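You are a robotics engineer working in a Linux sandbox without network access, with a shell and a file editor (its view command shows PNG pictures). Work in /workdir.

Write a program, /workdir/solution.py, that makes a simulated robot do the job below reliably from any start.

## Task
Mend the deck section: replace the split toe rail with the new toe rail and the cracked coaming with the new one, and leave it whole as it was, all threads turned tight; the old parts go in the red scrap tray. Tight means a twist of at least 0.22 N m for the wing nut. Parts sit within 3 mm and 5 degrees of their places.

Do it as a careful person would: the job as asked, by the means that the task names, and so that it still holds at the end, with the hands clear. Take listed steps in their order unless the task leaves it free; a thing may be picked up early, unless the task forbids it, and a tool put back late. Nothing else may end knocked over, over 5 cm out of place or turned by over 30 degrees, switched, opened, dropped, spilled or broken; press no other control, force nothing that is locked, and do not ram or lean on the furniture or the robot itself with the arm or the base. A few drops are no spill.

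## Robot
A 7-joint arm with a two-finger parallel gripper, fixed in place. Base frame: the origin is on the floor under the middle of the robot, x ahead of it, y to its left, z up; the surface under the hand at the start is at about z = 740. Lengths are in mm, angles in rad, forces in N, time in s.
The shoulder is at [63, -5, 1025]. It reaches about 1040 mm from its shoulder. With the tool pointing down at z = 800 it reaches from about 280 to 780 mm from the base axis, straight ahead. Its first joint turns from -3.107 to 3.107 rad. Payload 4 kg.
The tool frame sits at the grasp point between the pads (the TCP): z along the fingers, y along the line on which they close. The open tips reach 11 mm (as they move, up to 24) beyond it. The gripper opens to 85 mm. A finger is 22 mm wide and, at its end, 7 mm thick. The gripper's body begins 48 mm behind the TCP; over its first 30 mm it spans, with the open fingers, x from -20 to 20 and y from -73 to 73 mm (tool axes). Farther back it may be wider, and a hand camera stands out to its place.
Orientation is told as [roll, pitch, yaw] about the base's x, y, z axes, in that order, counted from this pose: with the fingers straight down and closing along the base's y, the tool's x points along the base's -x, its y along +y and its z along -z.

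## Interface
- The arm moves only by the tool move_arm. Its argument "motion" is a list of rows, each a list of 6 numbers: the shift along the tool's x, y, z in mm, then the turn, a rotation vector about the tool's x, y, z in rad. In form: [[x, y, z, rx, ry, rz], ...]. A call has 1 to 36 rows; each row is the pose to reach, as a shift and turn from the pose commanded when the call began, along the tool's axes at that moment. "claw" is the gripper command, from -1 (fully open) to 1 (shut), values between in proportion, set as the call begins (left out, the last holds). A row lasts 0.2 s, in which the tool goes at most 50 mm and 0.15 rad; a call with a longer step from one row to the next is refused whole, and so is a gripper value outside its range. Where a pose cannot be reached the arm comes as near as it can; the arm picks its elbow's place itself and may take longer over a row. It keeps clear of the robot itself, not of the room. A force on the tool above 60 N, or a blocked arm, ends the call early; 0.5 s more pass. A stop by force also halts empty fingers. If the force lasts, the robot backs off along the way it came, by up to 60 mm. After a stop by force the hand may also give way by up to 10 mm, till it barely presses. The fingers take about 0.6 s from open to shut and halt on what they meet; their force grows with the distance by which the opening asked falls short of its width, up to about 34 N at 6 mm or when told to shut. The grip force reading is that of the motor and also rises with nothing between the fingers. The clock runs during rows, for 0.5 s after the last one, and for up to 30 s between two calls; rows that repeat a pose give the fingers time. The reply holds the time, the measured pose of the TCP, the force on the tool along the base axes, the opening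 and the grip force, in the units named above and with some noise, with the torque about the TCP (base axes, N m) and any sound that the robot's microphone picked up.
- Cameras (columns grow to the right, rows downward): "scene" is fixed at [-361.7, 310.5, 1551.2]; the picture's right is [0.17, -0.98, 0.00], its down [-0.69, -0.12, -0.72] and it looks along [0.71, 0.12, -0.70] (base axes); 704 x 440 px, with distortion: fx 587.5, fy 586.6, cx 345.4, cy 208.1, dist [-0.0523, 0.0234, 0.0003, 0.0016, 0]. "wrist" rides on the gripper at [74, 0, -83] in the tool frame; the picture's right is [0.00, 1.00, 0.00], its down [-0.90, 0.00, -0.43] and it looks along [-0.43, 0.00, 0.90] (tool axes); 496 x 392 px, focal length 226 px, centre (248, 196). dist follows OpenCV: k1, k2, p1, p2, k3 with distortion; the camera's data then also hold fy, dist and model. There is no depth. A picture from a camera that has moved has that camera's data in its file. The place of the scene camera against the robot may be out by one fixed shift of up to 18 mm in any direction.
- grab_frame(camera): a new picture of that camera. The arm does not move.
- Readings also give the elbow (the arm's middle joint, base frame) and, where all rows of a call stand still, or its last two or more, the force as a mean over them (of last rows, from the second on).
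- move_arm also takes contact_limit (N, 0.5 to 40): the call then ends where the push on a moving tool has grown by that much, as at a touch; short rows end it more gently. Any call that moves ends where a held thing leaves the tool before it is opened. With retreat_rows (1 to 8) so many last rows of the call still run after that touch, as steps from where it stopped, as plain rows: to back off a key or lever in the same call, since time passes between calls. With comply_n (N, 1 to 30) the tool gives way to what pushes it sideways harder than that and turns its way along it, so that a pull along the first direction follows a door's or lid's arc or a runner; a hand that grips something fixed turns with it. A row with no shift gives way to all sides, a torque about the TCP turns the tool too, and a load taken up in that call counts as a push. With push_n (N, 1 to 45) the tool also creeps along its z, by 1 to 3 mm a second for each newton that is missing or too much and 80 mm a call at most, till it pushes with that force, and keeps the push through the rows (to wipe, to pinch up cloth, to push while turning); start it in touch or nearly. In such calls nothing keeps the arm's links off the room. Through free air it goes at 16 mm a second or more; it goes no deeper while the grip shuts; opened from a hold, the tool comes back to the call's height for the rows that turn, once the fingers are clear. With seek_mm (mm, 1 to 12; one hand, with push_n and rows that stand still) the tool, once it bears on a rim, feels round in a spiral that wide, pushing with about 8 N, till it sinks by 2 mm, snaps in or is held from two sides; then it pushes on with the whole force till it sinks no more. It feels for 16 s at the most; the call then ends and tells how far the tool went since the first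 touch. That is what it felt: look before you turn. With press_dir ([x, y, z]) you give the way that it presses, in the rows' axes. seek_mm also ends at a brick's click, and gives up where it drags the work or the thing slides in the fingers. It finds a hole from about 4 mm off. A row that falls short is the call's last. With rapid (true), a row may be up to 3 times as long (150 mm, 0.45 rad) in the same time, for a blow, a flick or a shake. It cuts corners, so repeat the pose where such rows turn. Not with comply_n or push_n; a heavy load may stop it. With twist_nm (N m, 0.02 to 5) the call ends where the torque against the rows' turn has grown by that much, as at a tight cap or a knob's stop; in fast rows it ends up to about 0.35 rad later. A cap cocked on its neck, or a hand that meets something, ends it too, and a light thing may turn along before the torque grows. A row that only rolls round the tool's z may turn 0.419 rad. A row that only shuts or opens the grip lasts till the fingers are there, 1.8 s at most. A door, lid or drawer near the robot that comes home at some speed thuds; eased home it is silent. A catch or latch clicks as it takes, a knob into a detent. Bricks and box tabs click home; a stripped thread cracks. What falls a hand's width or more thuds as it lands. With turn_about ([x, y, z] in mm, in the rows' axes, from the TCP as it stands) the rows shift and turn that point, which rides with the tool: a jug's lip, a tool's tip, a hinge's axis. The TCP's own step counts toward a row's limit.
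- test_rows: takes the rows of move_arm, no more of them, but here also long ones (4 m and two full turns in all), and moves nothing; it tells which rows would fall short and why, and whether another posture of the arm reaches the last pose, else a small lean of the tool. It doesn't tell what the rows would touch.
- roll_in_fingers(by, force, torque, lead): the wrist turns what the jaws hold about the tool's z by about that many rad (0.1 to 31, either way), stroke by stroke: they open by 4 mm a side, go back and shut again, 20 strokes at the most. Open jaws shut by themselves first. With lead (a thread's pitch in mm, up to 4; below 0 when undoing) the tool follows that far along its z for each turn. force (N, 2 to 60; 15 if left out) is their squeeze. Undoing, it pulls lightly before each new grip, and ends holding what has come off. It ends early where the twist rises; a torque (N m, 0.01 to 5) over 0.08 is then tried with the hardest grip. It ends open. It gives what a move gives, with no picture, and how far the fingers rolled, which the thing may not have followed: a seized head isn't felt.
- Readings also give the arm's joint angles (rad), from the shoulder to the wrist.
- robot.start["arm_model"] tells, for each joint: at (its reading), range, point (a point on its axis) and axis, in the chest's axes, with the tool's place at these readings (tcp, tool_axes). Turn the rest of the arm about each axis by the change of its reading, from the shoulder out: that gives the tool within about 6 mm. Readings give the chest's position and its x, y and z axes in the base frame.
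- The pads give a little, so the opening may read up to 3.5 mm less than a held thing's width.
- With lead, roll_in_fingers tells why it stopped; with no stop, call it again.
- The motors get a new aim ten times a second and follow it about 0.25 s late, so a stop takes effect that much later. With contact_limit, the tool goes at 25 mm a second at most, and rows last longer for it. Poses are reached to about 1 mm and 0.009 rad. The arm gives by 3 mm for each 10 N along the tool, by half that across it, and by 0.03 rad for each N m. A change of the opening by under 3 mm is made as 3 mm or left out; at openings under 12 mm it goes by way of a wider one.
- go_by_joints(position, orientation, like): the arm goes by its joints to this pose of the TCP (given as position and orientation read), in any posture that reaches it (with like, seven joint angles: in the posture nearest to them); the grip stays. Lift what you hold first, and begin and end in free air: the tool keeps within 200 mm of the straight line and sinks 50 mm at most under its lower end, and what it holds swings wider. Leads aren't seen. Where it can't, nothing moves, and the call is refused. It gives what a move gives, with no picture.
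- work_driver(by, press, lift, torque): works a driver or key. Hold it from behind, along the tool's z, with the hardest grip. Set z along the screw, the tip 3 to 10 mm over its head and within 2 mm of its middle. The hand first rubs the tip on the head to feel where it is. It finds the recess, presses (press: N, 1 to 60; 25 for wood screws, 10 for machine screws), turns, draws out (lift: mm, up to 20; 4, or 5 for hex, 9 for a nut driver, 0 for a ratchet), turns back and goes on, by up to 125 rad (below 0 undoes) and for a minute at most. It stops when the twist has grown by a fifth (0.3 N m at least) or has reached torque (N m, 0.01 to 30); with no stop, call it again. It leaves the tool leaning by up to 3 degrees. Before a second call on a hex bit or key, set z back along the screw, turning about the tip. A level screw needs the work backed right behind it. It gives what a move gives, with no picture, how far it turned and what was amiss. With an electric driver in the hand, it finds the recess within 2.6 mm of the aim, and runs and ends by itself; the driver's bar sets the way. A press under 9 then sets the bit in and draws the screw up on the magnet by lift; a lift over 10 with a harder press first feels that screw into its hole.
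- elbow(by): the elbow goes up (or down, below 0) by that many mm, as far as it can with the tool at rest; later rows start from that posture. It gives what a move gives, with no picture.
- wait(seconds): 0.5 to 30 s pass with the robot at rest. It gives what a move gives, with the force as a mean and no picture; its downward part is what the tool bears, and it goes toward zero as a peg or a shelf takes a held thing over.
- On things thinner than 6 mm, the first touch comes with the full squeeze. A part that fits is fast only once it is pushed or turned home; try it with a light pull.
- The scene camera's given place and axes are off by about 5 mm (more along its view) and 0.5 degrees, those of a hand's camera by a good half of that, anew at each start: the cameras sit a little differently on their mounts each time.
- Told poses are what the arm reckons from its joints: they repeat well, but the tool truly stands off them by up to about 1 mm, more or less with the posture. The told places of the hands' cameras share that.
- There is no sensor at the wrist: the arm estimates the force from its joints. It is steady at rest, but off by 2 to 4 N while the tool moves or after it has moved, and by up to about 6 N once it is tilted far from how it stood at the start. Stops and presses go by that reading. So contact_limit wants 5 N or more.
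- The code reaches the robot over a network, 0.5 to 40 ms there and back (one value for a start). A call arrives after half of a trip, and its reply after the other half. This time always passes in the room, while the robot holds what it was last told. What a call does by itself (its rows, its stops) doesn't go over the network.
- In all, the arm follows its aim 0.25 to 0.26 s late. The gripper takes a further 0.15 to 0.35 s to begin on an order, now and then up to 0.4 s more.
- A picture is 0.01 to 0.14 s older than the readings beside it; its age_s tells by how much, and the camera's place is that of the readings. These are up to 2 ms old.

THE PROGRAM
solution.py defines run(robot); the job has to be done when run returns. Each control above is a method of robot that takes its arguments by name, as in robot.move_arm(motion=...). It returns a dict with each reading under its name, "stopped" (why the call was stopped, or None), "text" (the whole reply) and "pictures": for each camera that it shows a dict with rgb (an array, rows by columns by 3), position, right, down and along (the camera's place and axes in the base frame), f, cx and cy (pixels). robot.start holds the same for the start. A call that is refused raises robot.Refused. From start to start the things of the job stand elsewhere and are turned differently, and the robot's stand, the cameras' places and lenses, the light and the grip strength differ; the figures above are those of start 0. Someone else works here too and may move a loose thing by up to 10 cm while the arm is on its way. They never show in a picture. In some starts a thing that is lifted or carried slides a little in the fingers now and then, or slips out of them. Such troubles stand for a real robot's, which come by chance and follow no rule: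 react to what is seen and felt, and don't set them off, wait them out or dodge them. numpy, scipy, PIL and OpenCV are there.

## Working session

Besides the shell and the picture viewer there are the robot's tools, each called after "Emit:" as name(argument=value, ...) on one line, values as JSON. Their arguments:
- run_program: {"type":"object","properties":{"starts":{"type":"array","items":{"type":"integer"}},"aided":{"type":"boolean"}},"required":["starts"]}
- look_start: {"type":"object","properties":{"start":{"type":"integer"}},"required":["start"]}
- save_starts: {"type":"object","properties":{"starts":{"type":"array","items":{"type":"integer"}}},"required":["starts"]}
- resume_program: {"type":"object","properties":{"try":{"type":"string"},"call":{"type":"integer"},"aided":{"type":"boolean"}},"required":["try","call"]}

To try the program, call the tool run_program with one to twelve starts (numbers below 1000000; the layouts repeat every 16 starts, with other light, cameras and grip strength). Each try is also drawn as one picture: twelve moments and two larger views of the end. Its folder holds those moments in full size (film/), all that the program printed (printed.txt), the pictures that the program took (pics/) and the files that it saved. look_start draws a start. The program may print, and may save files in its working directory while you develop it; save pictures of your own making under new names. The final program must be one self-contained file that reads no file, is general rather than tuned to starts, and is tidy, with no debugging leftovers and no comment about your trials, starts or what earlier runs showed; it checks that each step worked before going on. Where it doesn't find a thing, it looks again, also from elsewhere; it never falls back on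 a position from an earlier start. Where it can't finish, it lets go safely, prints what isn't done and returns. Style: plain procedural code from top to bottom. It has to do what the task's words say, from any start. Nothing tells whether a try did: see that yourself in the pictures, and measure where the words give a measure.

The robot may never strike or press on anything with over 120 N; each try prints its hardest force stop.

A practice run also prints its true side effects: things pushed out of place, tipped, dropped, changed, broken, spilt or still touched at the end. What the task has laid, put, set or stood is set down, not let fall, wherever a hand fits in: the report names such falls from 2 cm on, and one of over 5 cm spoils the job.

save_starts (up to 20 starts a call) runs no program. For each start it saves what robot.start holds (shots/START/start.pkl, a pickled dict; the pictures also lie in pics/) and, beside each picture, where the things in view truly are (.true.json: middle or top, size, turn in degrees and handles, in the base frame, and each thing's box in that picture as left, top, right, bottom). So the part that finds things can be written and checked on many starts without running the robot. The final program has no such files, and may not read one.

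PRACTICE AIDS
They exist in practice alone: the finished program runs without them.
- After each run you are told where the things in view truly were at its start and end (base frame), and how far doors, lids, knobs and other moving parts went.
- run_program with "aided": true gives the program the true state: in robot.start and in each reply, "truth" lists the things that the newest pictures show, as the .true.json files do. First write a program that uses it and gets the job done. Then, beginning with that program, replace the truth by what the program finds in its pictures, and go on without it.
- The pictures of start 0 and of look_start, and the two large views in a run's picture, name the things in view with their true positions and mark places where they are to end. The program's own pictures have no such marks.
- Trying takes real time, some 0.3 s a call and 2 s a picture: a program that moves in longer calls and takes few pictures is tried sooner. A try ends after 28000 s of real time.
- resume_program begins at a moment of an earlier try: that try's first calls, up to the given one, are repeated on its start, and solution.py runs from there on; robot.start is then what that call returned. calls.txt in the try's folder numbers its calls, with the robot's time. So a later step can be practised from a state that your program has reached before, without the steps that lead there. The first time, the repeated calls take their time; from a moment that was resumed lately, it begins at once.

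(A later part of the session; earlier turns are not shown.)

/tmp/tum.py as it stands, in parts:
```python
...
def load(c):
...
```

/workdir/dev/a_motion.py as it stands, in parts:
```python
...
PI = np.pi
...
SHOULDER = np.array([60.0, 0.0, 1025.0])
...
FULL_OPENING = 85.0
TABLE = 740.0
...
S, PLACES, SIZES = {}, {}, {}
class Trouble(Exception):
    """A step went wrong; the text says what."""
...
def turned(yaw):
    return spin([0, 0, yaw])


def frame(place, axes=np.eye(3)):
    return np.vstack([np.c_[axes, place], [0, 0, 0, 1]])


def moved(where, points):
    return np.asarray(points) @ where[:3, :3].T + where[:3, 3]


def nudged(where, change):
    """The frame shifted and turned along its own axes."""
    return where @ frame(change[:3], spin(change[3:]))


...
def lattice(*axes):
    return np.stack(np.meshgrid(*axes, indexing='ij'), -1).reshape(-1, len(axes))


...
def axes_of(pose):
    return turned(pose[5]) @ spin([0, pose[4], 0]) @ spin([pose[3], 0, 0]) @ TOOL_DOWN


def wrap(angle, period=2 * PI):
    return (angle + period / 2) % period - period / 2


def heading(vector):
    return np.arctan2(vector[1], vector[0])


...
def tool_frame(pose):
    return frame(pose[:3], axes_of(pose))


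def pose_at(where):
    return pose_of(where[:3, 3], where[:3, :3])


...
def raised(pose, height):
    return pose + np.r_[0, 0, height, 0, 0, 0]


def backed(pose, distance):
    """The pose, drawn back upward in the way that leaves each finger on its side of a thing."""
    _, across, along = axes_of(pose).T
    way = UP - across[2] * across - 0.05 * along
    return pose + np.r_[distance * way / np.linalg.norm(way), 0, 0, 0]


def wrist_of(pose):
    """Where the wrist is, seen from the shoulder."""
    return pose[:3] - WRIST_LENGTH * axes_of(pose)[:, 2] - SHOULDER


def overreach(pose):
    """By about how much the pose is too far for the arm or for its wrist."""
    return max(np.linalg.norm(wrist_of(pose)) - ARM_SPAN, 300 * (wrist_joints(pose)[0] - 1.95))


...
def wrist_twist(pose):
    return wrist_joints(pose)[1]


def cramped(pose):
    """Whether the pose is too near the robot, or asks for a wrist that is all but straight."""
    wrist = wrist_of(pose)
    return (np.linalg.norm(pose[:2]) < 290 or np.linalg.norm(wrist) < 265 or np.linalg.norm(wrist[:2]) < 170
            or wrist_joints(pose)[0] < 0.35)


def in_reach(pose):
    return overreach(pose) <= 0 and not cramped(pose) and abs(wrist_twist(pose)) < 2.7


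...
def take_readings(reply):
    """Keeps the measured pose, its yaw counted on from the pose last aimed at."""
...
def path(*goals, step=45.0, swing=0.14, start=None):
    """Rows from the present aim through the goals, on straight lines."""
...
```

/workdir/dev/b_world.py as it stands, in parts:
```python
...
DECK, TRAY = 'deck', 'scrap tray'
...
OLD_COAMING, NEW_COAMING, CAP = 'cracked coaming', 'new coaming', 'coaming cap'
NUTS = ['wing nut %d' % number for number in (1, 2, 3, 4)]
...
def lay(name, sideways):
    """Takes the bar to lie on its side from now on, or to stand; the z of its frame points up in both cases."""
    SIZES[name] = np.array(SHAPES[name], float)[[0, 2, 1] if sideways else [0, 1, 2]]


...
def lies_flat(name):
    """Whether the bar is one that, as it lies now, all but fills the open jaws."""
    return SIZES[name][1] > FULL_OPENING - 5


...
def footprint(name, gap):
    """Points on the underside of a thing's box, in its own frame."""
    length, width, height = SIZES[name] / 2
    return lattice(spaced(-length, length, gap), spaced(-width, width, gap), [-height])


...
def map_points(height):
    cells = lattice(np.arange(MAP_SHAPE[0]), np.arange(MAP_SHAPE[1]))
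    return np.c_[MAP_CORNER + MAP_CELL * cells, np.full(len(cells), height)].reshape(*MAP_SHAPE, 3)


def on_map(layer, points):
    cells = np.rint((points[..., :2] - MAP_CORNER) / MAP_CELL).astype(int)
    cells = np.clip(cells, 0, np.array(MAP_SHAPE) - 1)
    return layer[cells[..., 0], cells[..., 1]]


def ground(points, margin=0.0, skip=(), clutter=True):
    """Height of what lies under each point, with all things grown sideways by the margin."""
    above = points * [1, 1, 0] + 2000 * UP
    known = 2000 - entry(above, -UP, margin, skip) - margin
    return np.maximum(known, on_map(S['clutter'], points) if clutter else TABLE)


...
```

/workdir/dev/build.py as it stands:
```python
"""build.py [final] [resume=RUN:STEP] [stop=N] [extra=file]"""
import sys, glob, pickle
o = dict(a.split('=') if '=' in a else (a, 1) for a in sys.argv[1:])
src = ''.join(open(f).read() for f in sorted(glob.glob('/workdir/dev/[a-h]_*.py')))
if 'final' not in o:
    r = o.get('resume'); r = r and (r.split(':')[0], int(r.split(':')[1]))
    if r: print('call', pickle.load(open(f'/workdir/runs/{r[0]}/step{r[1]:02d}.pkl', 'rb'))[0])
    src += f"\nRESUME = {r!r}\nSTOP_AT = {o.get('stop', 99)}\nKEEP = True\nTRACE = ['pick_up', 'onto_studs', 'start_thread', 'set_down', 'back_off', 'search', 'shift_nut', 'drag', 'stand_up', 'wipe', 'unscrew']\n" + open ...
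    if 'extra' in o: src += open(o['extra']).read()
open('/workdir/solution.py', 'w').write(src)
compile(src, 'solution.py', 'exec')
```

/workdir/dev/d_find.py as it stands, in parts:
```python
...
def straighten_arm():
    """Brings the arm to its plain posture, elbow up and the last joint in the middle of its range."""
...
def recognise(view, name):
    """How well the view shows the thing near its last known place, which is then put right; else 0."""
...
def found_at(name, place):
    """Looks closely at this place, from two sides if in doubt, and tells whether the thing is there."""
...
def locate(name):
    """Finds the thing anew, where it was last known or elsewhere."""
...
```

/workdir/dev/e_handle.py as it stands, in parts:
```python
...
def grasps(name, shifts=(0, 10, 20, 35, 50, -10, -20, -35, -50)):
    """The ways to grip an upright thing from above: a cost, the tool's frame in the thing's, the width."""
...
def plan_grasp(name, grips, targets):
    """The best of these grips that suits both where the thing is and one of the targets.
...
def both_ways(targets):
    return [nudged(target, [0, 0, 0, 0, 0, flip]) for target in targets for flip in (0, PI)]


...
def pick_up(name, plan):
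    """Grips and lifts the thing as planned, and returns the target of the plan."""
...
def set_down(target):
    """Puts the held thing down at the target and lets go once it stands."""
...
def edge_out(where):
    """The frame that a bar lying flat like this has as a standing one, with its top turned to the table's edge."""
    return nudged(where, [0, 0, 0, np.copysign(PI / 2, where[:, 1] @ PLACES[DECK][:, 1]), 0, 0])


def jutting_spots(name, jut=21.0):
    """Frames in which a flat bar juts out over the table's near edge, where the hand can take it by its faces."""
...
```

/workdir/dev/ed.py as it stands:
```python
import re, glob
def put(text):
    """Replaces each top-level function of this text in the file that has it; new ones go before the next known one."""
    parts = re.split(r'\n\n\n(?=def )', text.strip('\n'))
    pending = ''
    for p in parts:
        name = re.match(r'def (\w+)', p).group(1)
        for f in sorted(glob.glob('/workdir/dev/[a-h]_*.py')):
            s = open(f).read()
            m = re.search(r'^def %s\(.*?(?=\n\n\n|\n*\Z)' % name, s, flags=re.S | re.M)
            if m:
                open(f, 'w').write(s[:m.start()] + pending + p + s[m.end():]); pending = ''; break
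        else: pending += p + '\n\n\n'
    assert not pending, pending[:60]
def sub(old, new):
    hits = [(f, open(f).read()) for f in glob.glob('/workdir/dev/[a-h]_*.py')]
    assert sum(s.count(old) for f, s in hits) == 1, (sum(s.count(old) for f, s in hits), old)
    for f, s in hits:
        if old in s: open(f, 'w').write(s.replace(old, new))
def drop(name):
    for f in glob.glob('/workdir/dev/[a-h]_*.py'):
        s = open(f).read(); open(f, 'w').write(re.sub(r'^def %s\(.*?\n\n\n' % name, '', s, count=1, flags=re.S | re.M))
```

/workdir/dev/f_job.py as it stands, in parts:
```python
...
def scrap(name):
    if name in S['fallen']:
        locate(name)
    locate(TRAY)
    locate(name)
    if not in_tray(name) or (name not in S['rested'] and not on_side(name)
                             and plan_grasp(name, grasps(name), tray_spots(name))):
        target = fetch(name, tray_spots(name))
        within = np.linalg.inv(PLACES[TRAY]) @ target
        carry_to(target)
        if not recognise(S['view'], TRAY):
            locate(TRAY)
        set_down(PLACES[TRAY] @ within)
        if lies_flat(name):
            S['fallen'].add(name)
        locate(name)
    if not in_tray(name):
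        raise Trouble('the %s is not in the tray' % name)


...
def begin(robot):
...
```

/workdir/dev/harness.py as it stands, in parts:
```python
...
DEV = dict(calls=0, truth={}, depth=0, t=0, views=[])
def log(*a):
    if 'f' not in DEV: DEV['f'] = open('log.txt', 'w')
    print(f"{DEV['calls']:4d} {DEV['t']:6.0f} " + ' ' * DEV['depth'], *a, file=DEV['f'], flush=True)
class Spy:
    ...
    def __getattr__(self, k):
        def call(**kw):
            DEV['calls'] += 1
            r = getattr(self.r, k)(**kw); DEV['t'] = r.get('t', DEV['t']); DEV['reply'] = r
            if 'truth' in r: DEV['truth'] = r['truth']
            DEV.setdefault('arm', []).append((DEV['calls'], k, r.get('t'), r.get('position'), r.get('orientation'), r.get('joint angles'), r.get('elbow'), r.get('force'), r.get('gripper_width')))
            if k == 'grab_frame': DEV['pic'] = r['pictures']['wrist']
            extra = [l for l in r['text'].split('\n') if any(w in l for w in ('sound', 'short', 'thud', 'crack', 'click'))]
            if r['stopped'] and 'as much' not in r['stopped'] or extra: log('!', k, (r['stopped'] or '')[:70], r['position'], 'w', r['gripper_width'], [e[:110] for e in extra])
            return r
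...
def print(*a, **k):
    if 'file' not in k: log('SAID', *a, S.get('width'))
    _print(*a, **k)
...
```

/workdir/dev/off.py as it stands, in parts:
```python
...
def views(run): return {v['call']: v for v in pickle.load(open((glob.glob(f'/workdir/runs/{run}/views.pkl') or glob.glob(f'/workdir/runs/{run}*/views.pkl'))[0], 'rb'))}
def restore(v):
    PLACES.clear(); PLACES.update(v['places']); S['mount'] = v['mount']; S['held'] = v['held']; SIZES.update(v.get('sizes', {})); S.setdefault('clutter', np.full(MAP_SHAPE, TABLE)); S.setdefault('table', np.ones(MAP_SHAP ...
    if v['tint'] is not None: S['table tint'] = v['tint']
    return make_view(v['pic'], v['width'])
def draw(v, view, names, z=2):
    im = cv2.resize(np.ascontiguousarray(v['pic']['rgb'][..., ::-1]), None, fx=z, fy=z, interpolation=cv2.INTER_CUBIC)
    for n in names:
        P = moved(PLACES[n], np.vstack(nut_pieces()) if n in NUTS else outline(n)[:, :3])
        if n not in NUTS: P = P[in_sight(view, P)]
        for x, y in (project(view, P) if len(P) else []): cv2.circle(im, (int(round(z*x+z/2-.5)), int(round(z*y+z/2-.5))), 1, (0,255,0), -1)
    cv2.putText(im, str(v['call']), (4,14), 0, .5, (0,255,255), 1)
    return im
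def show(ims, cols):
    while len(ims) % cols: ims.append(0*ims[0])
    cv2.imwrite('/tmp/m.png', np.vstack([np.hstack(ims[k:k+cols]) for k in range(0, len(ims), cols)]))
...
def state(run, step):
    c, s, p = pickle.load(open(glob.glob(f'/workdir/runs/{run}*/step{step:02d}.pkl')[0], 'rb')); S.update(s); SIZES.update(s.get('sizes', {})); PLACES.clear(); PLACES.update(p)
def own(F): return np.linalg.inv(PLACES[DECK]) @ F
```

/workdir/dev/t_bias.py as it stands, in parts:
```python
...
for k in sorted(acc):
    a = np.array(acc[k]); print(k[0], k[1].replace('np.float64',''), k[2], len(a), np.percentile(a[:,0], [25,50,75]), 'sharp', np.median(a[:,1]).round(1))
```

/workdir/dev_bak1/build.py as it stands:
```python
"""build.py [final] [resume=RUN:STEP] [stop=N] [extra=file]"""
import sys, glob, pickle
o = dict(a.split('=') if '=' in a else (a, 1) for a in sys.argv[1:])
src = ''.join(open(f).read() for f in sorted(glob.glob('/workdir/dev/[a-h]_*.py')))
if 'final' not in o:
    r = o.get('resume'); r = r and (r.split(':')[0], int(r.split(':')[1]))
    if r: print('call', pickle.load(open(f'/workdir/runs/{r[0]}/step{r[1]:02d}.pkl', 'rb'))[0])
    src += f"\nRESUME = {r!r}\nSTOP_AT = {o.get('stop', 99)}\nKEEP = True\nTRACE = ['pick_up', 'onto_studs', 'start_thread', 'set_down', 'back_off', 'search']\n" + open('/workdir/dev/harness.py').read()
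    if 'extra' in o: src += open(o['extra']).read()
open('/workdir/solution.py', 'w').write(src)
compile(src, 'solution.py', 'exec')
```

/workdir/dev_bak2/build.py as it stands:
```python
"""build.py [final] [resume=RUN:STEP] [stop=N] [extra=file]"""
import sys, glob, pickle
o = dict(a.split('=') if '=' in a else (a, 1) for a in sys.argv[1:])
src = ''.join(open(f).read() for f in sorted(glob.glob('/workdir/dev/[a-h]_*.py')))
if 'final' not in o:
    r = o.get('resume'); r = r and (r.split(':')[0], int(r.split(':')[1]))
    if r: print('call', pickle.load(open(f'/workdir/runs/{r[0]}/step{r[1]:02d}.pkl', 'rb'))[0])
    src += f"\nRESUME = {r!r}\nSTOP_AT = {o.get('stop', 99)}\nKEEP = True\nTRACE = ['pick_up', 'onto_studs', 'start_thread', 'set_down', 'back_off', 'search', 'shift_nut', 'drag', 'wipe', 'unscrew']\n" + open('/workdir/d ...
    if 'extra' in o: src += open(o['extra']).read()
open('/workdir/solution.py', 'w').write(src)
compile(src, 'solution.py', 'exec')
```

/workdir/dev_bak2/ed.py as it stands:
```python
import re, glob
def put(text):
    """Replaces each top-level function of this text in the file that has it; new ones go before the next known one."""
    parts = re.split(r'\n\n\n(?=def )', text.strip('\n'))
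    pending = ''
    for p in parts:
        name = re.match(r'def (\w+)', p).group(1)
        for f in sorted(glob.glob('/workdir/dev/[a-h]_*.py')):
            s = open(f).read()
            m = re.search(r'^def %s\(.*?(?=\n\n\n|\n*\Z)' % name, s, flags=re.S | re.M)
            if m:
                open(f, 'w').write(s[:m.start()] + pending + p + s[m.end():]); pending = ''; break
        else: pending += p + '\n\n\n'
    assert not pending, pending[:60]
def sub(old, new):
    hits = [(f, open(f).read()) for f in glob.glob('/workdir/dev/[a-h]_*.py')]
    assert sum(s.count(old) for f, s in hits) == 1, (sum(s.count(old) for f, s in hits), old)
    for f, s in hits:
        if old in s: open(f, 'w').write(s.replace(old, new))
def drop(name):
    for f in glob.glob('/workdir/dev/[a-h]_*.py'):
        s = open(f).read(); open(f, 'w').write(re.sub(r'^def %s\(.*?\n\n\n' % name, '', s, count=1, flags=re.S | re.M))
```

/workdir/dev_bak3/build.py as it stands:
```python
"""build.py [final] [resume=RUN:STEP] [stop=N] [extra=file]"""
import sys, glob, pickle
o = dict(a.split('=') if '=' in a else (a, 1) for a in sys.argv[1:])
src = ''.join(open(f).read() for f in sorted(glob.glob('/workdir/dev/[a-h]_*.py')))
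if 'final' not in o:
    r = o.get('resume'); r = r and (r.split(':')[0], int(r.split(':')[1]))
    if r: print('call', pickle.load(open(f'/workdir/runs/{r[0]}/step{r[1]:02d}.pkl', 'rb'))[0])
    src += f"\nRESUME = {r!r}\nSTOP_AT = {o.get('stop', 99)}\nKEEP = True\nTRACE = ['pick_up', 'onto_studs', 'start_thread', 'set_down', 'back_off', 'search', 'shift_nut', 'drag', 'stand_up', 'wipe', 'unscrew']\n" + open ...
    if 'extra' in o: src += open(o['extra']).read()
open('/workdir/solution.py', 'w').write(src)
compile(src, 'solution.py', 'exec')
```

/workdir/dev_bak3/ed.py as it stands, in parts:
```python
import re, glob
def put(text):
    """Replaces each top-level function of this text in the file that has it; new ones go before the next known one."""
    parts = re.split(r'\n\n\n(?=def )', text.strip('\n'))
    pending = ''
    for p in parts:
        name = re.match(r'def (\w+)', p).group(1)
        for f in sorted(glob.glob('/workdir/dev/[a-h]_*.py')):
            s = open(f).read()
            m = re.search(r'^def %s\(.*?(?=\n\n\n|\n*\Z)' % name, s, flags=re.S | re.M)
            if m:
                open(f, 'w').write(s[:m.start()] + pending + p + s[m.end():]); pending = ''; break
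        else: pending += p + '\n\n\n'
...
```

Emit:
run_program(starts=[55], aided=true)

```text
start 55: the program ran to its end; ended at 7 s after 43 calls; force stops 0; side effects: none; picture: runs/038_start55/film.png
truly, at the start (base frame, mm): new toe rail middle [358.0, 515.0, 759.0], turned 23.0 degrees; sheet track middle [472.0, 260.0, 825.0], turned -45.0 degrees; new coaming middle [208.0, 603.0, 782.0], turned -156.0 degrees; coaming cap middle [549.0, 337.0, 872.0], turned -45.0 degrees; wing nut middle [401.0, 330.0, 840.0], turned -45.0 degrees; wing nut middle [542.0, 189.0, 840.0], turned -45.0 degrees; wing nut middle [479.0, 408.0, 888.0], turned -45.0 degrees; wing nut middle [620.0, 267.0, 888.0], turned -45.0 degrees; split toe rail middle [472.0, 260.0, 801.0], turned -45.0 degrees; cracked coaming middle [549.0, 337.0, 824.0], turned -45.0 degrees; red scrap tray top [760.0, 103.0, 744.0], turned -45.0 degrees
truly, at the end (base frame, mm): new toe rail middle [358.0, 515.0, 759.0], turned 23.0 degrees; sheet track middle [472.0, 260.0, 825.0], turned -45.0 degrees; new coaming middle [208.0, 603.0, 782.0], turned -156.0 degrees; coaming cap middle [549.0, 337.0, 872.0], turned -45.0 degrees; wing nut middle [401.0, 330.0, 840.0], turned -45.0 degrees; wing nut middle [542.0, 189.0, 840.0], turned -45.0 degrees; wing nut middle [479.0, 408.0, 888.0], turned -45.0 degrees; wing nut middle [620.0, 267.0, 888.0], turned -45.0 degrees; split toe rail middle [472.0, 260.0, 801.0], turned -45.0 degrees; cracked coaming middle [549.0, 337.0, 824.0], turned -45.0 degrees; red scrap tray top [760.0, 103.0, 744.0], turned -45.0 degrees
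```

```bash
cd /workdir && cat runs/038_start55/log.txt | sed "s/  */ /g; s/[(),']//g; s/^ 0 0 //" | cut -c1-420
```

```text
[ 637.6 -460.9 1437.9]
-620 [1 body 0 body -299 365 0 body 0 body -224 310 1 body 0 body -354 440]
-580 [1 body 0 body -270 337 0 body 0 body -196 282 1 body 0 body -325 412]
would fall short: row 6 7 row 6: the arm would meet the robots body; short by 41.0 mm and 0.192 rad; another posture of the arm reaches the last pose [stopped would fall short truth pictures]
would fall short: row 5 6 7 row 5: the arm would meet the robots body; short by 38.0 mm and 0.244 rad; another posture of the arm reaches the last pose [stopped would fall short truth pictures]
-540 [1 body 0 body -242 309 0 body 0 short -167 254 1 body 0 body -297 383]
-500 [0 body 0 short -214 280 0 body 0 short -139 225 1 body 0 body -269 355]
-460 [0 body 0 short -185 252 0 body 0 short -111 197 1 body 0 short -240 327]
-420 [0 body 0 short -157 224 0 body 0 short -83 169 1 body 0 short -212 298]
-380 [0 body 0 short -129 196 0 body 0 short -54 141 1 body 0 short -184 270]
```

```bash
cd /workdir && cat > /tmp/x6.py <<'E'

def run(robot):
    begin(robot); straighten_arm()
    def test(*poses):
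        start, axes = S['aim'], axes_of(S['aim'])
        rows = [[float(x) for x in np.r_[axes.T @ (p[:3] - start[:3]), Rotation.from_matrix(axes.T @ axes_of(p)).as_rotvec()]] for p in poses]
        t = robot.test_rows(motion=rows)['text']
        return t[:150].replace('would fall short: ', '').replace("the arm would meet the robot's ", '').replace('another posture of the arm reaches the last pose', 'AP') if 'short by' in t else 'ok'
    deck = frame([512, 300, 761], turned(-PI/4))
    for along, roll in ((-540, PI/2), (-540, 1.35)):
      for side in (0, PI):
        spot = nudged(deck, [along, -165, -9, roll, 0, 0])
        pose = pose_at(spot @ tool_frame(np.array([0, 0, 100, 0, 0, side])))
        for j3 in (0, 0.6):
            straighten_arm(); up = raised(pose, 120); az = heading(wrist_of(up))
            try: r = robot.go_by_joints(position=list(up[:3]), orientation=[up[3], up[4], wrap(up[5])], like=[az - j3, 0.9, j3, 1.6, 1.5, 1.57, -1.5 if side == 0 else 1.6])
            except robot.Refused as e: log(along, side, j3, 'REF', str(e)[:80]); continue
            S['aim'] = up; take_readings(r)
            log(along, round(roll, 2), int(side), j3, np.array(S['joints']), r['elbow'], test(raised(pose, 80), raised(pose, 40), raised(pose, 20), pose))
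E
python dev/build.py extra=/tmp/x6.py
```

```text
(no output)
```

Emit:
run_program(starts=[55], aided=true)

```text
start 55: the program ran to its end; ended at 13 s after 17 calls; force stops 0; side effects: none; picture: runs/039_start55/film.png
truly, at the start (base frame, mm): new toe rail middle [358.0, 515.0, 759.0], turned 23.0 degrees; sheet track middle [472.0, 260.0, 825.0], turned -45.0 degrees; new coaming middle [208.0, 603.0, 782.0], turned -156.0 degrees; coaming cap middle [549.0, 337.0, 872.0], turned -45.0 degrees; wing nut middle [401.0, 330.0, 840.0], turned -45.0 degrees; wing nut middle [542.0, 189.0, 840.0], turned -45.0 degrees; wing nut middle [479.0, 408.0, 888.0], turned -45.0 degrees; wing nut middle [620.0, 267.0, 888.0], turned -45.0 degrees; split toe rail middle [472.0, 260.0, 801.0], turned -45.0 degrees; cracked coaming middle [549.0, 337.0, 824.0], turned -45.0 degrees; red scrap tray top [760.0, 103.0, 744.0], turned -45.0 degrees
truly, at the end (base frame, mm): new toe rail middle [358.0, 515.0, 759.0], turned 23.0 degrees; sheet track middle [472.0, 260.0, 825.0], turned -45.0 degrees; new coaming middle [208.0, 603.0, 782.0], turned -156.0 degrees; coaming cap middle [549.0, 337.0, 872.0], turned -45.0 degrees; wing nut middle [401.0, 330.0, 840.0], turned -45.0 degrees; wing nut middle [542.0, 189.0, 840.0], turned -45.0 degrees; wing nut middle [479.0, 408.0, 888.0], turned -45.0 degrees; wing nut middle [620.0, 267.0, 888.0], turned -45.0 degrees; split toe rail middle [472.0, 260.0, 801.0], turned -45.0 degrees; cracked coaming middle [549.0, 337.0, 824.0], turned -45.0 degrees; red scrap tray top [760.0, 103.0, 744.0], turned -45.0 degrees
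```

```bash
cd /workdir && cat runs/039_start55/log.txt | sed "s/  */ /g; s/[(),']//g; s/^ [0-9]* [0-9]* //" | cut -c1-220
```

```text
-540 0 0 REF it found no way there; nothing moved
-540 0 0.6 REF it found no way there; nothing moved
-540 3.141592653589793 0 REF it found no way there; nothing moved
-540 3.141592653589793 0.6 REF it found no way there; nothing moved
-540 0 0 REF it found no way there; nothing moved
-540 0 0.6 REF it found no way there; nothing moved
-540 3.141592653589793 0 REF it found no way there; nothing moved
-540 3.141592653589793 0.6 REF it found no way there; nothing moved
```

```bash
cd /workdir && cat > /tmp/x6.py <<'E'

def run(robot):
    begin(robot); straighten_arm()
    def test(*poses):
        start, axes = S['aim'], axes_of(S['aim'])
        rows = [[float(x) for x in np.r_[axes.T @ (p[:3] - start[:3]), Rotation.from_matrix(axes.T @ axes_of(p)).as_rotvec()]] for p in poses]
        t = robot.test_rows(motion=rows)['text']
        if 'short by' not in t: return 'ok'
        return t.split('short: row')[1].split('(')[0].replace(' ', '') + ':' + t.split(': ')[2].replace("the arm would meet the robot's ", '')[:12]
    deck = frame([441, 370, 761], turned(-PI/4))
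    for along in (-700, -600, -500, -400, 450, 560):
        out = []
        for side in (0, PI):
            spot = nudged(deck, [along, -165, -9, PI/2, 0, 0])
            pose = pose_at(spot @ tool_frame(np.array([0, 0, 52, 0, 0, side])))
            top = raised(pose, 200) * [1, 1, 1, 0, 1, 1]
            out.append(test(top, raised(pose, 200), raised(pose, 120), raised(pose, 60), raised(pose, 30), pose))
        log(along, (wrist_of(pose) + SHOULDER).round(), out)
    log(robot.start['arm_model'])
E
python dev/build.py extra=/tmp/x6.py
```

```text
(no output)
```

Emit:
run_program(starts=[50], aided=true)

```text
start 50: the program ran to its end; ended at 8 s after 13 calls; force stops 0; side effects: none; picture: runs/040_start50/film.png
truly, at the start (base frame, mm): new toe rail middle [270.0, 567.0, 759.0], turned -160.0 degrees; sheet track middle [401.0, 330.0, 825.0], turned -45.0 degrees; new coaming middle [159.0, 674.0, 782.0], turned 36.0 degrees; coaming cap middle [479.0, 408.0, 872.0], turned -45.0 degrees; wing nut middle [330.0, 401.0, 840.0], turned -45.0 degrees; wing nut middle [472.0, 260.0, 840.0], turned -45.0 degrees; wing nut middle [408.0, 479.0, 888.0], turned -45.0 degrees; wing nut middle [549.0, 337.0, 888.0], turned -45.0 degrees; split toe rail middle [401.0, 330.0, 801.0], turned -45.0 degrees; cracked coaming middle [479.0, 408.0, 824.0], turned -45.0 degrees; red scrap tray top [689.0, 173.0, 744.0], turned -45.0 degrees
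truly, at the end (base frame, mm): new toe rail middle [270.0, 567.0, 759.0], turned -160.0 degrees; sheet track middle [401.0, 330.0, 825.0], turned -45.0 degrees; new coaming middle [159.0, 674.0, 782.0], turned 36.0 degrees; coaming cap middle [479.0, 408.0, 872.0], turned -45.0 degrees; wing nut middle [330.0, 401.0, 840.0], turned -45.0 degrees; wing nut middle [472.0, 260.0, 840.0], turned -45.0 degrees; wing nut middle [408.0, 479.0, 888.0], turned -45.0 degrees; wing nut middle [549.0, 337.0, 888.0], turned -45.0 degrees; split toe rail middle [401.0, 330.0, 801.0], turned -45.0 degrees; cracked coaming middle [479.0, 408.0, 824.0], turned -45.0 degrees; red scrap tray top [689.0, 173.0, 744.0], turned -45.0 degrees; red scrap tray middle [689.0, 173.0, 757.0], turned -45.0 degrees
```

```bash
cd /workdir && head -6 runs/040_start50/log.txt | sed "s/  */ /g; s/^ [0-9]* [0-9]* //" | cut -c1-220; ls runs/040_start50/film | head -3
```

```text
-700 [-427. 492. 752.] ['1,2,3,4,5,6:joint 4 at i', '1,2,3,4,5,6:joint 4 at i']
-600 [-356. 422. 752.] ['2,3,4,5,6:body; short ', '2,3,4,5,6:body; short ']
-500 [-285. 351. 752.] ['2,3,4,5,6:body; short ', '2,3,4,5,6:body; short ']
-400 [-214. 280. 752.] ['2,3,4,5,6:body; short ', '2,3,4,5,6:body; short ']
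450 [ 387. -321. 752.] ['5,6:joint 2, 7 a', 'ok']
560 [ 464. -399. 752.] ['5,6:joint 2, 7 a', 'ok']
00_0s.png
01_0s.png
02_0s.png
```

```bash
cd /workdir && cat > /tmp/t3.py <<'E'
exec(open('/workdir/dev/off.py').read())
for st in (35,48,49,50,51,52,53,54,55,56,57,58):
    state('035_start%d'%st, 12); name=NEW_COAMING
    behind = moved(np.linalg.inv(PLACES[DECK]), map_points(TABLE))[..., 1] > -SIZES[DECK][1] / 2
    S['clutter']=np.where((S['bare']>0)|behind|(S['table']>0),S['clutter'],TABLE-150)
    lay(name,1); PLACES[name]=PLACES[DECK]@frame([-300,200,-9])
    L=[l for l in jutting_spots(name) if own(l)[0,3]>0]
    xs=np.arange(400,900,10); b=on_map(S['bare'],moved(PLACES[DECK],lattice(xs,[-150],[0])))>10
    grips = [o for o in grasps(name, (0, 20, -20)) if o[0] < 5]
    ok=[int(own(l)[0,3]) for l in L[::2] if any(in_reach(raised(pose_at(l@g),40)) for _,g,_ in grips)]
    spot=PLACES[DECK]@frame([580,-165,-9])
    print(st, len(L)//2, ok, 'bare to', xs[b].max(), 'over', min(round(overreach(raised(pose_at(spot@g),40))) for _,g,_ in grips), 'lvl', [(round(overreach(p)), int(cramped(p)), round(wrist_twist(p),1)) for p in [pose_at(edge_out(spot)@tool_frame(np.array([0,0,52,0,0,s]))) for s in (0,PI)]])
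E
python /tmp/t3.py | sed 's/np.float64//g; s/[(),]//g'
```

```text
35 0 [] bare to 720 over -183 lvl [-33 0 3.9 -33 0 0.8]
48 0 [] bare to 740 over -296 lvl [-108 0 4.5 -108 0 1.3]
49 0 [] bare to 720 over -183 lvl [-33 0 3.9 -33 0 0.8]
50 0 [] bare to 730 over -190 lvl [-80 0 4.2 -80 0 1.0]
51 0 [] bare to 730 over -183 lvl [-33 0 3.9 -33 0 0.8]
52 0 [] bare to 740 over -188 lvl [-123 0 4.3 -123 0 1.2]
53 0 [] bare to 730 over -189 lvl [-80 0 4.2 -80 0 1.0]
54 0 [] bare to 730 over -190 lvl [-80 0 4.2 -80 0 1.0]
55 0 [] bare to 630 over -114 lvl [11 0 3.5 11 0 0.4]
56 1 [580] bare to 730 over -225 lvl [-115 0 4.3 -115 0 1.2]
57 0 [] bare to 600 over -82 lvl [14 0 3.5 14 0 0.4]
58 1 [579] bare to 740 over -258 lvl [-114 0 4.5 -114 0 1.4]
```

```bash
cd /workdir && python - <<'E'
import sys; sys.path.insert(0,'dev')
from ed import *
put('''
def rows_for(poses):
    """The poses as shifts and turns from the present aim, along the tool's axes."""
    start, axes, rows = S['aim'], axes_of(S['aim']), []
    for pose in poses:
        turn = Rotation.from_matrix(axes.T @ axes_of(pose)).as_rotvec()
        if rows and np.linalg.norm(turn - rows[-1][3:]) > PI:
            turn *= 1 - 2 * PI / np.linalg.norm(turn)
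        rows.append([float(x) for x in np.r_[axes.T @ (pose[:3] - start[:3]), turn]])
    return rows


def send(poses, opening=None, **options):
    """Runs through the poses, one to a row, and keeps track of the pose that the arm aims at."""
    S['in view'] = None
    if opening is not None:
        options['claw'] = float(np.clip(1 - 2 * opening / FULL_OPENING, -1, 1))
    poses = [np.array(pose, float) for pose in poses]
    while poses:
        start = S['aim']
        count = 1 + max(i for i in range(min(36, len(poses)))
                        if i == 0 or all(abs(p[5] - start[5]) < PI + 0.01 for p in poses[:i + 1]))
        batch, poses = poses[:count], poses[count:]
        reply = S['robot'].move_arm(motion=rows_for(batch), **options)
        S['aim'] = (start + batch[-1]) / 2
        take_readings(reply)
        S['aim'] = batch[-1]
        if "on the row's line" in S['stopped']:
            weight = np.array([1, 1, 1, 100, 100, 100])
            line, gone = (batch[-1] - start) * weight, (S['now'] - start) * weight
            S['aim'] = start + (batch[-1] - start) * (gone @ line) / (line @ line)
        elif S['stopped'] or 'out of reach' in reply['text']:
            S.update(aim=S['now'].copy(), stopped=S['stopped'] or 'out of reach')
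        if S['stopped']:
            return False
    return True


def arm_gets_to(pose):
    """Asks the arm whether it can come down to this rolled pose without meeting its own body."""
    over = raised(pose, 200)
    poses = [(S['aim'] + over * [1, 1, 1, 0, 1, 1]) / 2, over * [1, 1, 1, 0, 1, 1], over, pose]
    return len(poses) not in (S['robot'].test_rows(motion=rows_for(poses))['would fall short'] or [])


def jutting_spots(name, jut=21.0):
    """Frames in which a flat bar juts out over the table's near edge, where the hand can take it by its faces."""
    deck, (_, width, height) = PLACES[DECK], SIZES[name]
    xs, ys = np.arange(-400, 401, 20), np.arange(-400, -100)
    bare = on_map(S['bare'], moved(deck, lattice(xs, ys, [0]))).reshape(len(xs), -1) > 0
    slope, offset = np.polyfit(xs, ys[bare.argmax(1)], 1)
    edge, spots = nudged(deck, [0, offset, TABLE + height / 2 - deck[2, 3], 0, 0, slope]), []
    for along in sorted(range(-800, 801, 20), key=abs):
        spot = nudged(edge, [along, width / 2 - jut, 0, 0, 0, 0])
        poses = [pose_at(edge_out(spot) @ tool_frame(np.array([0, 0, width / 2 + 10, 0, 0, side])))
                 for side in (0, PI)]
        if (on_map(S['bare'], moved(spot, lattice(np.arange(-100, 101, 20), [0, width / 2], [0]))).min() > 10
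                and ground(moved(spot, footprint(name, 10)), 8, [name]).max() <= TABLE
                and any(in_reach(pose) and in_reach(backed(pose, 60)) and arm_gets_to(pose) for pose in poses)):
            spots.append(spot)
    return both_ways(spots)
''')
sub("""        if not recognise(S['view'], TRAY):
            locate(TRAY)
""","""        if not (lies_flat(name) or recognise(S['view'], TRAY) or found_at(TRAY, PLACES[TRAY])):
            raise Trouble('the %s is not where it was' % TRAY)
""")
E
cat > /tmp/x7.py <<'E'

# test only: tip the new coaming flat onto the table by dropping it rolled, then do the coaming's steps
_steps = steps
def drop_flat(name):
    locate(name); F = PLACES[name]
    plan = plan_grasp(name, grasps(name), [nudged(F, [0, 0, 10, s * 0.5, 0, 0]) for s in (-1, 1)])
    set_down(pick_up(name, plan)); S['fallen'].add(name)
def steps():
    s = list(_steps())
    yield from s[:12]
    yield drop_flat, NEW_COAMING, '%s'
    yield from s[12:14]
_agt = arm_gets_to
def arm_gets_to(pose):
    r = _agt(pose); log('NOTE gets to', pose[:3], r, DEV['reply']['would fall short']); return r
_carry_to = carry_to
def carry_to(target):
    global go
    name = S['held']
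    if name != OLD_COAMING or DEV.get('done'): return _carry_to(target)
    DEV['done'] = True
    rng = np.random.default_rng(int(abs(PLACES[TRAY][0,3]*1000)))
    _go = go
    def go(*goals, step=45.0, **k):
        rows = path(*goals, step=step); n = max(1, int(len(rows) * rng.uniform(0.1, 0.6)))
        send(rows[:n]); S['held'] = None; S['fallen'].add(name)
        send((rows[n:] + [rows[-1]] * 2)[:2], opening=S['width'] + 8); raise Trouble('TESTDROP ' + name)
    try: return _carry_to(target)
    finally: go = _go
E
python dev/build.py extra=/tmp/x7.py
```

```text
(no output)
```

Emit:
run_program(starts=[48,49,58,56], aided=true)

```text
start 48: the program ran to its end; ended at 1711 s after 990 calls; force stops 0; side effects: edge old coaming was dropped, not set down; picture: runs/041_start48/film.png
truly, at the start (base frame, mm): new toe rail middle [205.0, 627.0, 759.0], turned 49.0 degrees; sheet track middle [295.0, 366.0, 825.0], turned -45.0 degrees; new coaming middle [156.0, 725.0, 782.0], turned 32.0 degrees; coaming cap middle [373.0, 443.0, 872.0], turned -45.0 degrees; wing nut middle [224.0, 436.0, 840.0], turned -45.0 degrees; wing nut middle [366.0, 295.0, 840.0], turned -45.0 degrees; wing nut middle [302.0, 514.0, 888.0], turned -45.0 degrees; wing nut middle [443.0, 373.0, 888.0], turned -45.0 degrees; split toe rail middle [295.0, 366.0, 801.0], turned -45.0 degrees; cracked coaming middle [373.0, 443.0, 824.0], turned -45.0 degrees; red scrap tray top [583.0, 209.0, 744.0], turned -45.0 degrees
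truly, at the end (base frame, mm): new toe rail middle [296.0, 365.0, 801.0], turned 135.0 degrees; sheet track middle [296.0, 365.0, 825.0], turned -45.0 degrees; new coaming middle [156.0, 725.0, 782.0], turned 32.0 degrees; coaming cap middle [440.0, 510.0, 746.0], turned -45.0 degrees; wing nut middle [224.0, 436.0, 840.0], turned 92.0 degrees; wing nut middle [366.0, 295.0, 840.0], turned 90.0 degrees; wing nut middle [283.0, 651.0, 751.0], turned 112.0 degrees; split toe rail middle [588.0, 195.0, 763.0], turned -121.0 degrees; cracked coaming middle [594.0, 507.0, 763.0], turned -31.0 degrees; red scrap tray top [583.0, 209.0, 744.0], turned -45.0 degrees; red scrap tray middle [583.0, 209.0, 757.0], turned -45.0 degrees
Trouble: TESTDROP cracked coaming.
Trouble: the fingers cannot get at the cracked coaming.
Trouble: the fingers cannot get at the cracked coaming.
Trouble: the fingers cannot get at the cracked coaming.
Trouble: the fingers cannot get at the cracked coaming.
Trouble: the fingers cannot get at the cracked coaming.
Not done: put the cracked coaming in the tray.
Not done: new coaming.
Not done: fit the new coaming.
Not done: put the coaming cap back.

start 49: the program ran to its end; ended at 1255 s after 719 calls; force stops 0; side effects: none; picture: runs/041_start49/film.png
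truly, at the start (base frame, mm): new toe rail middle [271.0, 483.0, 759.0], turned 47.0 degrees; sheet track middle [401.0, 260.0, 825.0], turned -45.0 degrees; new coaming middle [276.0, 670.0, 782.0], turned 67.0 degrees; coaming cap middle [479.0, 337.0, 872.0], turned -45.0 degrees; wing nut middle [330.0, 330.0, 840.0], turned -45.0 degrees; wing nut middle [472.0, 189.0, 840.0], turned -45.0 degrees; wing nut middle [408.0, 408.0, 888.0], turned -45.0 degrees; wing nut middle [549.0, 267.0, 888.0], turned -45.0 degrees; split toe rail middle [401.0, 260.0, 801.0], turned -45.0 degrees; cracked coaming middle [479.0, 337.0, 824.0], turned -45.0 degrees; red scrap tray top [689.0, 103.0, 744.0], turned -45.0 degrees; red scrap tray middle [689.0, 103.0, 757.0], turned -45.0 degrees
truly, at the end (base frame, mm): new toe rail middle [402.0, 259.0, 801.0], turned -45.0 degrees; sheet track middle [402.0, 260.0, 825.0], turned -45.0 degrees; new coaming middle [252.0, 677.0, 752.0], turned 68.0 degrees; coaming cap middle [546.0, 405.0, 746.0], turned -45.0 degrees; wing nut middle [330.0, 330.0, 840.0], turned 91.0 degrees; wing nut middle [472.0, 189.0, 840.0], turned -88.0 degrees; wing nut middle [401.0, 541.0, 751.0], turned 113.0 degrees; wing nut middle [663.0, 381.0, 751.0], turned -44.0 degrees; split toe rail middle [664.0, 129.0, 763.0], turned 45.0 degrees; cracked coaming middle [721.0, 72.0, 771.0], turned -135.0 degrees
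Trouble: the sheet track slipped out of the fingers.
Trouble: TESTDROP cracked coaming.
CRASH                                                                  ~^^^^^^^^^^^^
KeyError: 'position'

start 58: the program ran to its end; ended at 1261 s after 711 calls; force stops 0; side effects: none; picture: runs/041_start58/film.png
truly, at the start (base frame, mm): new toe rail middle [200.0, 607.0, 759.0], turned 55.0 degrees; sheet track middle [330.0, 401.0, 825.0], turned -45.0 degrees; new coaming middle [175.0, 765.0, 782.0], turned 54.0 degrees; coaming cap middle [408.0, 479.0, 872.0], turned -45.0 degrees; wing nut middle [260.0, 472.0, 840.0], turned -45.0 degrees; wing nut middle [401.0, 330.0, 840.0], turned -45.0 degrees; wing nut middle [337.0, 549.0, 888.0], turned -45.0 degrees; wing nut middle [479.0, 408.0, 888.0], turned -45.0 degrees; split toe rail middle [330.0, 401.0, 801.0], turned -45.0 degrees; cracked coaming middle [408.0, 479.0, 824.0], turned -45.0 degrees; red scrap tray top [619.0, 244.0, 744.0], turned -45.0 degrees; red scrap tray middle [619.0, 244.0, 757.0], turned -45.0 degrees
truly, at the end (base frame, mm): new toe rail middle [330.0, 402.0, 801.0], turned 135.0 degrees; sheet track middle [331.0, 400.0, 825.0], turned -45.0 degrees; new coaming middle [200.0, 749.0, 752.0], turned 51.0 degrees; coaming cap middle [263.0, 333.0, 746.0], turned -45.0 degrees; wing nut middle [260.0, 472.0, 840.0], turned -86.0 degrees; wing nut middle [401.0, 330.0, 840.0], turned 90.0 degrees; wing nut middle [133.0, 556.0, 751.0], turned 132.0 degrees; split toe rail middle [595.0, 270.0, 763.0], turned -135.0 degrees; cracked coaming middle [645.0, 219.0, 786.0], turned -135.0 degrees
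Trouble: the wing nut 2 is not where it seemed to be.
Trouble: the fingers struck something at the wing nut 2.
Trouble: the fingers struck something at the wing nut 2.
Trouble: TESTDROP cracked coaming.
CRASH                                                                  ~^^^^^^^^^^^^
KeyError: 'position'

start 56: the program ran to its end; ended at 1222 s after 700 calls; force stops 0; side effects: none; picture: runs/041_start56/film.png
truly, at the start (base frame, mm): new toe rail middle [325.0, 671.0, 759.0], turned 38.0 degrees; sheet track middle [366.0, 366.0, 825.0], turned -45.0 degrees; new coaming middle [218.0, 755.0, 782.0], turned 23.0 degrees; coaming cap middle [443.0, 443.0, 872.0], turned -45.0 degrees; wing nut middle [295.0, 436.0, 840.0], turned -45.0 degrees; wing nut middle [436.0, 295.0, 840.0], turned -45.0 degrees; wing nut middle [373.0, 514.0, 888.0], turned -45.0 degrees; wing nut middle [514.0, 373.0, 888.0], turned -45.0 degrees; split toe rail middle [366.0, 366.0, 801.0], turned -45.0 degrees; cracked coaming middle [443.0, 443.0, 824.0], turned -45.0 degrees; red scrap tray top [654.0, 209.0, 744.0], turned -45.0 degrees
truly, at the end (base frame, mm): new toe rail middle [365.0, 366.0, 801.0], turned -45.0 degrees; sheet track middle [366.0, 365.0, 825.0], turned -45.0 degrees; new coaming middle [227.0, 725.0, 752.0], turned 23.0 degrees; coaming cap middle [511.0, 510.0, 746.0], turned -45.0 degrees; wing nut middle [295.0, 436.0, 840.0], turned 89.0 degrees; wing nut middle [436.0, 295.0, 840.0], turned 88.0 degrees; wing nut middle [215.0, 569.0, 751.0], turned 112.0 degrees; wing nut middle [366.0, 648.0, 751.0], turned 113.0 degrees; split toe rail middle [629.0, 234.0, 763.0], turned -135.0 degrees; cracked coaming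 middle [687.0, 178.0, 771.0], turned -135.0 degrees; red scrap tray top [654.0, 209.0, 744.0], turned -45.0 degrees
Trouble: TESTDROP cracked coaming.
CRASH                                                                  ~^^^^^^^^^^^^
KeyError: 'position'
```

```bash
cd /workdir && sed -i "s/            extra = \[l for l in r\['text'\]/            if k == 'test_rows': return r\n            extra = [l for l in r['text']/" dev/harness.py && F='s/  */ /g; s/cracked coaming/OC/g; s/ up 1.00//; s/^ *\([0-9]*\) [0-9]* /\1 /; s/move_arm stopped in row//; s/; the commanded pose is//; s/wing nut/N/g'; awk '/TESTDROP/{f=1} f' runs/041_start48/log.txt | grep -v "back_off\|free_spots\|tray" | sed "$F" | cut -c1-140 | head -24; echo; awk '/STEP 7/{f=1} /STEP 8/{f=0} f' runs/041_start58/log.txt | grep -v "back_off\|torque grew" | sed "$F" | cut -c1-140 | head -26
```

```text
603 SAID Trouble: TESTDROP OC. 31.7
619 NOTE tumbled OC 4 Q 0.55 side True at [ 24.9 -77. 33. ] yaw -0 err [-184.3 -78.8 -72. ] 30.9 tilt 33 3s
628 NOTE tumbled OC 7 Q 0.53 side False at [9. 2.6 4.3] yaw -0 up 0.44 err [-198.6 -93. -46.4] 30.8 tilt 33 6s
637 > search OC
652 NOTE tumbled OC 4 Q 0.41 side True at [ 93.4 288.7 109.4] yaw 8 up 0.79 err [ -71.4 245.3 -174.9] 39.4 tilt 33 3s
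661 NOTE tumbled OC 7 Q 0.57 side True at [18.5 61.9 33. ] yaw -180 err [190.4 -61.3 -72. ] 31.3 tilt 33 6s
675 NOTE tumbled OC 4 Q 0.56 side True at [-2.6 68. 41.9] yaw 0 up 0.93 err [-211.2 38.9 -84.3] 31.0 tilt 33 3s
684 NOTE tumbled OC 7 Q 0.44 side True at [ 2.7 -10.9 33. ] yaw -0 err [-206.5 -12.9 -72. ] 30.9 tilt 33 6s
697 NOTE tumbled OC 4 Q 0.57 side True at [ 29.6 311.1 30.8] yaw 13 up 0.95 err [ -97.9 299.2 -185.6] 44.0 tilt 33 3s
706 NOTE tumbled OC 7 Q 0.60 side True at [ 9.9 59.4 33. ] yaw 180 err [199.6 -56.9 -72. ] 30.7 tilt 33 7s
715 > search OC
728 NOTE tumbled OC 4 Q 0.50 side True at [-10. -9.7 7.2] yaw -0 up 0.95 err [-221. -41.6 -84.8] 30.5 tilt 33 3s
737 NOTE tumbled OC 7 Q 0.49 side False at [-9.8 6.8 10.6] yaw -0 up 0.48 err [-219.1 -80. -49.9] 31.0 tilt 33 6s
750 NOTE tumbled OC 4 Q 0.49 side True at [ 9.8 -12.3 15.3] yaw -0 up 0.92 err [-199.1 -49.2 -77.1] 30.9 tilt 33 3s
759 NOTE tumbled OC 7 Q 0.50 side False at [ 9.8 7.2 11.5] yaw -0 up 0.45 err [-199.4 -81. -47.2] 30.9 tilt 33 6s
772 NOTE tumbled OC 4 Q 0.54 side True at [-4.6 65.8 33. ] yaw -179 err [213. -66.9 -72. ] 31.7 tilt 33 3s
781 NOTE tumbled OC 7 Q 0.48 side True at [ 0.8 64.7 33. ] yaw -180 err [208.2 -63.7 -72. ] 31.1 tilt 33 6s
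795 > search OC
809 NOTE tumbled OC 4 Q 0.59 side True at [ 44.9 319.3 15.9] yaw 11 up 0.94 err [-102.1 293.8 -197.8] 41.9 tilt 33 3s
818 NOTE tumbled OC 7 Q 0.55 side True at [25.9 67.7 33. ] yaw 179 err [184.6 -62.4 -72. ] 29.8 tilt 33 6s
830 > search OC
843 NOTE tumbled OC 4 Q 0.25 side False at [ 2.1 257.8 21. ] yaw 11 err [-154.3 291.1 -84. ] 42.0 tilt 33 3s
852 NOTE tumbled OC 7 Q 0.55 side True at [-2.2 69.2 -3.7] yaw 179 up 0.86 err [ 209.4 2.6 -131.1] 30.2 tilt 33 6s
858 > search OC

335 === STEP 7 fit_nut_on N 2
339 fit_nut N 2 q 0.79 at [-399.2 -107.7 -10.5] yaw 12 err [-0.4 1.8 -0.5] -0.3 tilt 0 
339 plan_grasp N 2 shift [ 0. 0. 16.] lean 0.00 open 41.0 twist 0.9 1.2 endlean 0.00 
339 > pick_up N 2
343 fit_nut N 2 q 0.00 at [-396.4 -90.4 -10.5] yaw 22 err [-83.9 53.3 -0.5] -23.2 tilt 0 
343 SAID Trouble: the N 2 is not where it seemed to be. 41.1
349 fit_nut N 2 q 0.00 at [-399.3 -115.3 -10.5] yaw 99 err [ 9.5 100.2 -0.5] 54.3 tilt 0 
358 > search N 2
362 fit_nut N 2 q 0.79 at [-300.2 -108.4 -10.5] yaw 44 err [-0.7 1.3 -0.5] -0.7 tilt 0 
362 plan_grasp N 2 shift [ 0. 0. 16.] lean 0.00 open 33.0 twist 1.6 1.2 endlean 0.00 
362 > pick_up N 2
366 fit_nut N 2 q 0.82 at [-299.1 -107.3 -10.5] yaw 45 err [ 0.9 1.2 -0.5] 0.1 tilt 0 
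368 SAID Trouble: the fingers struck something at the N 2. 33.3
373 fit_nut N 2 q 0.80 at [-300.2 -108.5 -10.5] yaw 45 err [-0.8 1.2 -0.5] -0.2 tilt 0 
373 plan_grasp N 2 shift [ 0. 0. 16.] lean 0.00 open 33.0 twist 1.6 1.2 endlean 0.00 
373 > pick_up N 2
377 fit_nut N 2 q 0.83 at [-299.1 -107.3 -10.5] yaw 44 err [ 0.8 1.3 -0.5] -0.5 tilt 0 
379 SAID Trouble: the fingers struck something at the N 2. 33.3
384 fit_nut N 2 q 0.79 at [-300.4 -108.5 -10.5] yaw 44 err [-0.9 1.4 -0.5] -0.8 tilt 0 
384 plan_grasp N 2 shift [ 0. 0. 16.] lean 0.00 open 33.0 twist 1.6 1.2 endlean 0.00 
384 > pick_up N 2
388 fit_nut N 2 q 0.82 at [-299.2 -107.4 -10.5] yaw 45 err [ 0.7 1.2 -0.5] -0.1 tilt 0 
392 > start_thread N 2
396 lower N 2 short 10.1 w 16.1 touch at [-99.9 -56.5 92.6] yaw -0 err [ 0.1 1.2 -0.4] -1.0 tilt 0 
399 lower N 2 short 4.5 w 16.1 touch at [-98.9 -57. 87. ] yaw -0 err [ 0.4 -0. 0. ] -1.0 tilt 0 
399 NOTE probes 2 True N 2
```

```bash
cd /workdir && python - <<'E'
import pickle, numpy as np
np.set_printoptions(precision=2, suppress=True, linewidth=200)
A=pickle.load(open('runs/041_start58/arm.pkl','rb'))
for a in A:
    if a[0] in (365,367,368,378,379,389,390,391): print(a[0], a[1][:4], a[3], a[4], a[7], a[8], a[5] and np.array(a[5]).round(1))
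exec(open('/workdir/dev/off.py').read())
V=views('041_start58'); ims=[]
for c in (362,366):
    v=V[c]; view=restore(v); ims.append(draw(v,view,[NUTS[1],NEW_COAMING],1))
print(own(PLACES[NEW_COAMING])[:3,3], own(PLACES[NEW_COAMING])[:2,0], [(t['name'],t['centre']) for t in v['truth'] if 'new coam' in t['name']], PLACES[NEW_COAMING][:3,3])
V=views('041_start48'); v=V[[c for c in V if c<=619][-2]]; view=restore(v); ims.append(draw(v,view,[],1))
show(ims,3)
E
grep -n "^368\|^ *368\|^379" runs/041_start58/calls.txt | cut -c1-250 | head -3
```

```text
365 move [81.1, 577.0, 801.4] [-0.002, 0.0, -0.009] [0.6, 0.3, -1.0] 33.3 [ 1.6  0.9  0.   1.3 -0.   0.9  1.6]
367 move [82.9, 577.3, 795.2] [0.0, 0.002, 0.002] [1.2, 0.3, 0.2] 33.3 [ 1.5  0.9  0.   1.3 -0.   0.9  1.6]
368 move [83.5, 577.8, 788.0] [0.009, 0.0, -0.007] [0.8, 1.1, 0.7] 33.3 [ 1.6  0.9  0.1  1.3 -0.1  0.9  1.6]
378 move [83.0, 576.9, 794.6] [-0.002, -0.003, -0.012] [0.3, 1.1, 0.9] 33.3 [ 1.6  0.9  0.1  1.3 -0.1  0.9  1.7]
379 move [82.6, 576.2, 774.8] [0.0, -0.003, -0.012] [-0.6, 0.1, -1.0] 33.3 [ 1.6  0.9  0.1  1.3 -0.1  0.9  1.7]
389 move [83.0, 577.3, 795.4] [-0.002, -0.001, -0.005] [2.0, 0.3, -0.6] 33.3 [ 1.6  0.9  0.1  1.3 -0.1  0.9  1.7]
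390 move [83.0, 577.3, 766.6] [-0.003, -0.001, -0.005] [0.2, -0.7, -0.5] 33.3 [ 1.6  0.9  0.1  1.3 -0.1  0.9  1.7]
391 move [83.0, 577.2, 766.4] [-0.003, -0.001, -0.005] [0.3, -0.8, -0.4] 16.1 [ 1.6  0.9  0.1  1.3 -0.1  0.9  1.7]
[-367.76   91.43   21.  ] [-0.15  0.99] [('new coaming', [175.0, 765.0, 782.0])] [174.45 766.54 782.  ]
368:368 651.8 s move_arm
379:379 663.0 s move_arm
```

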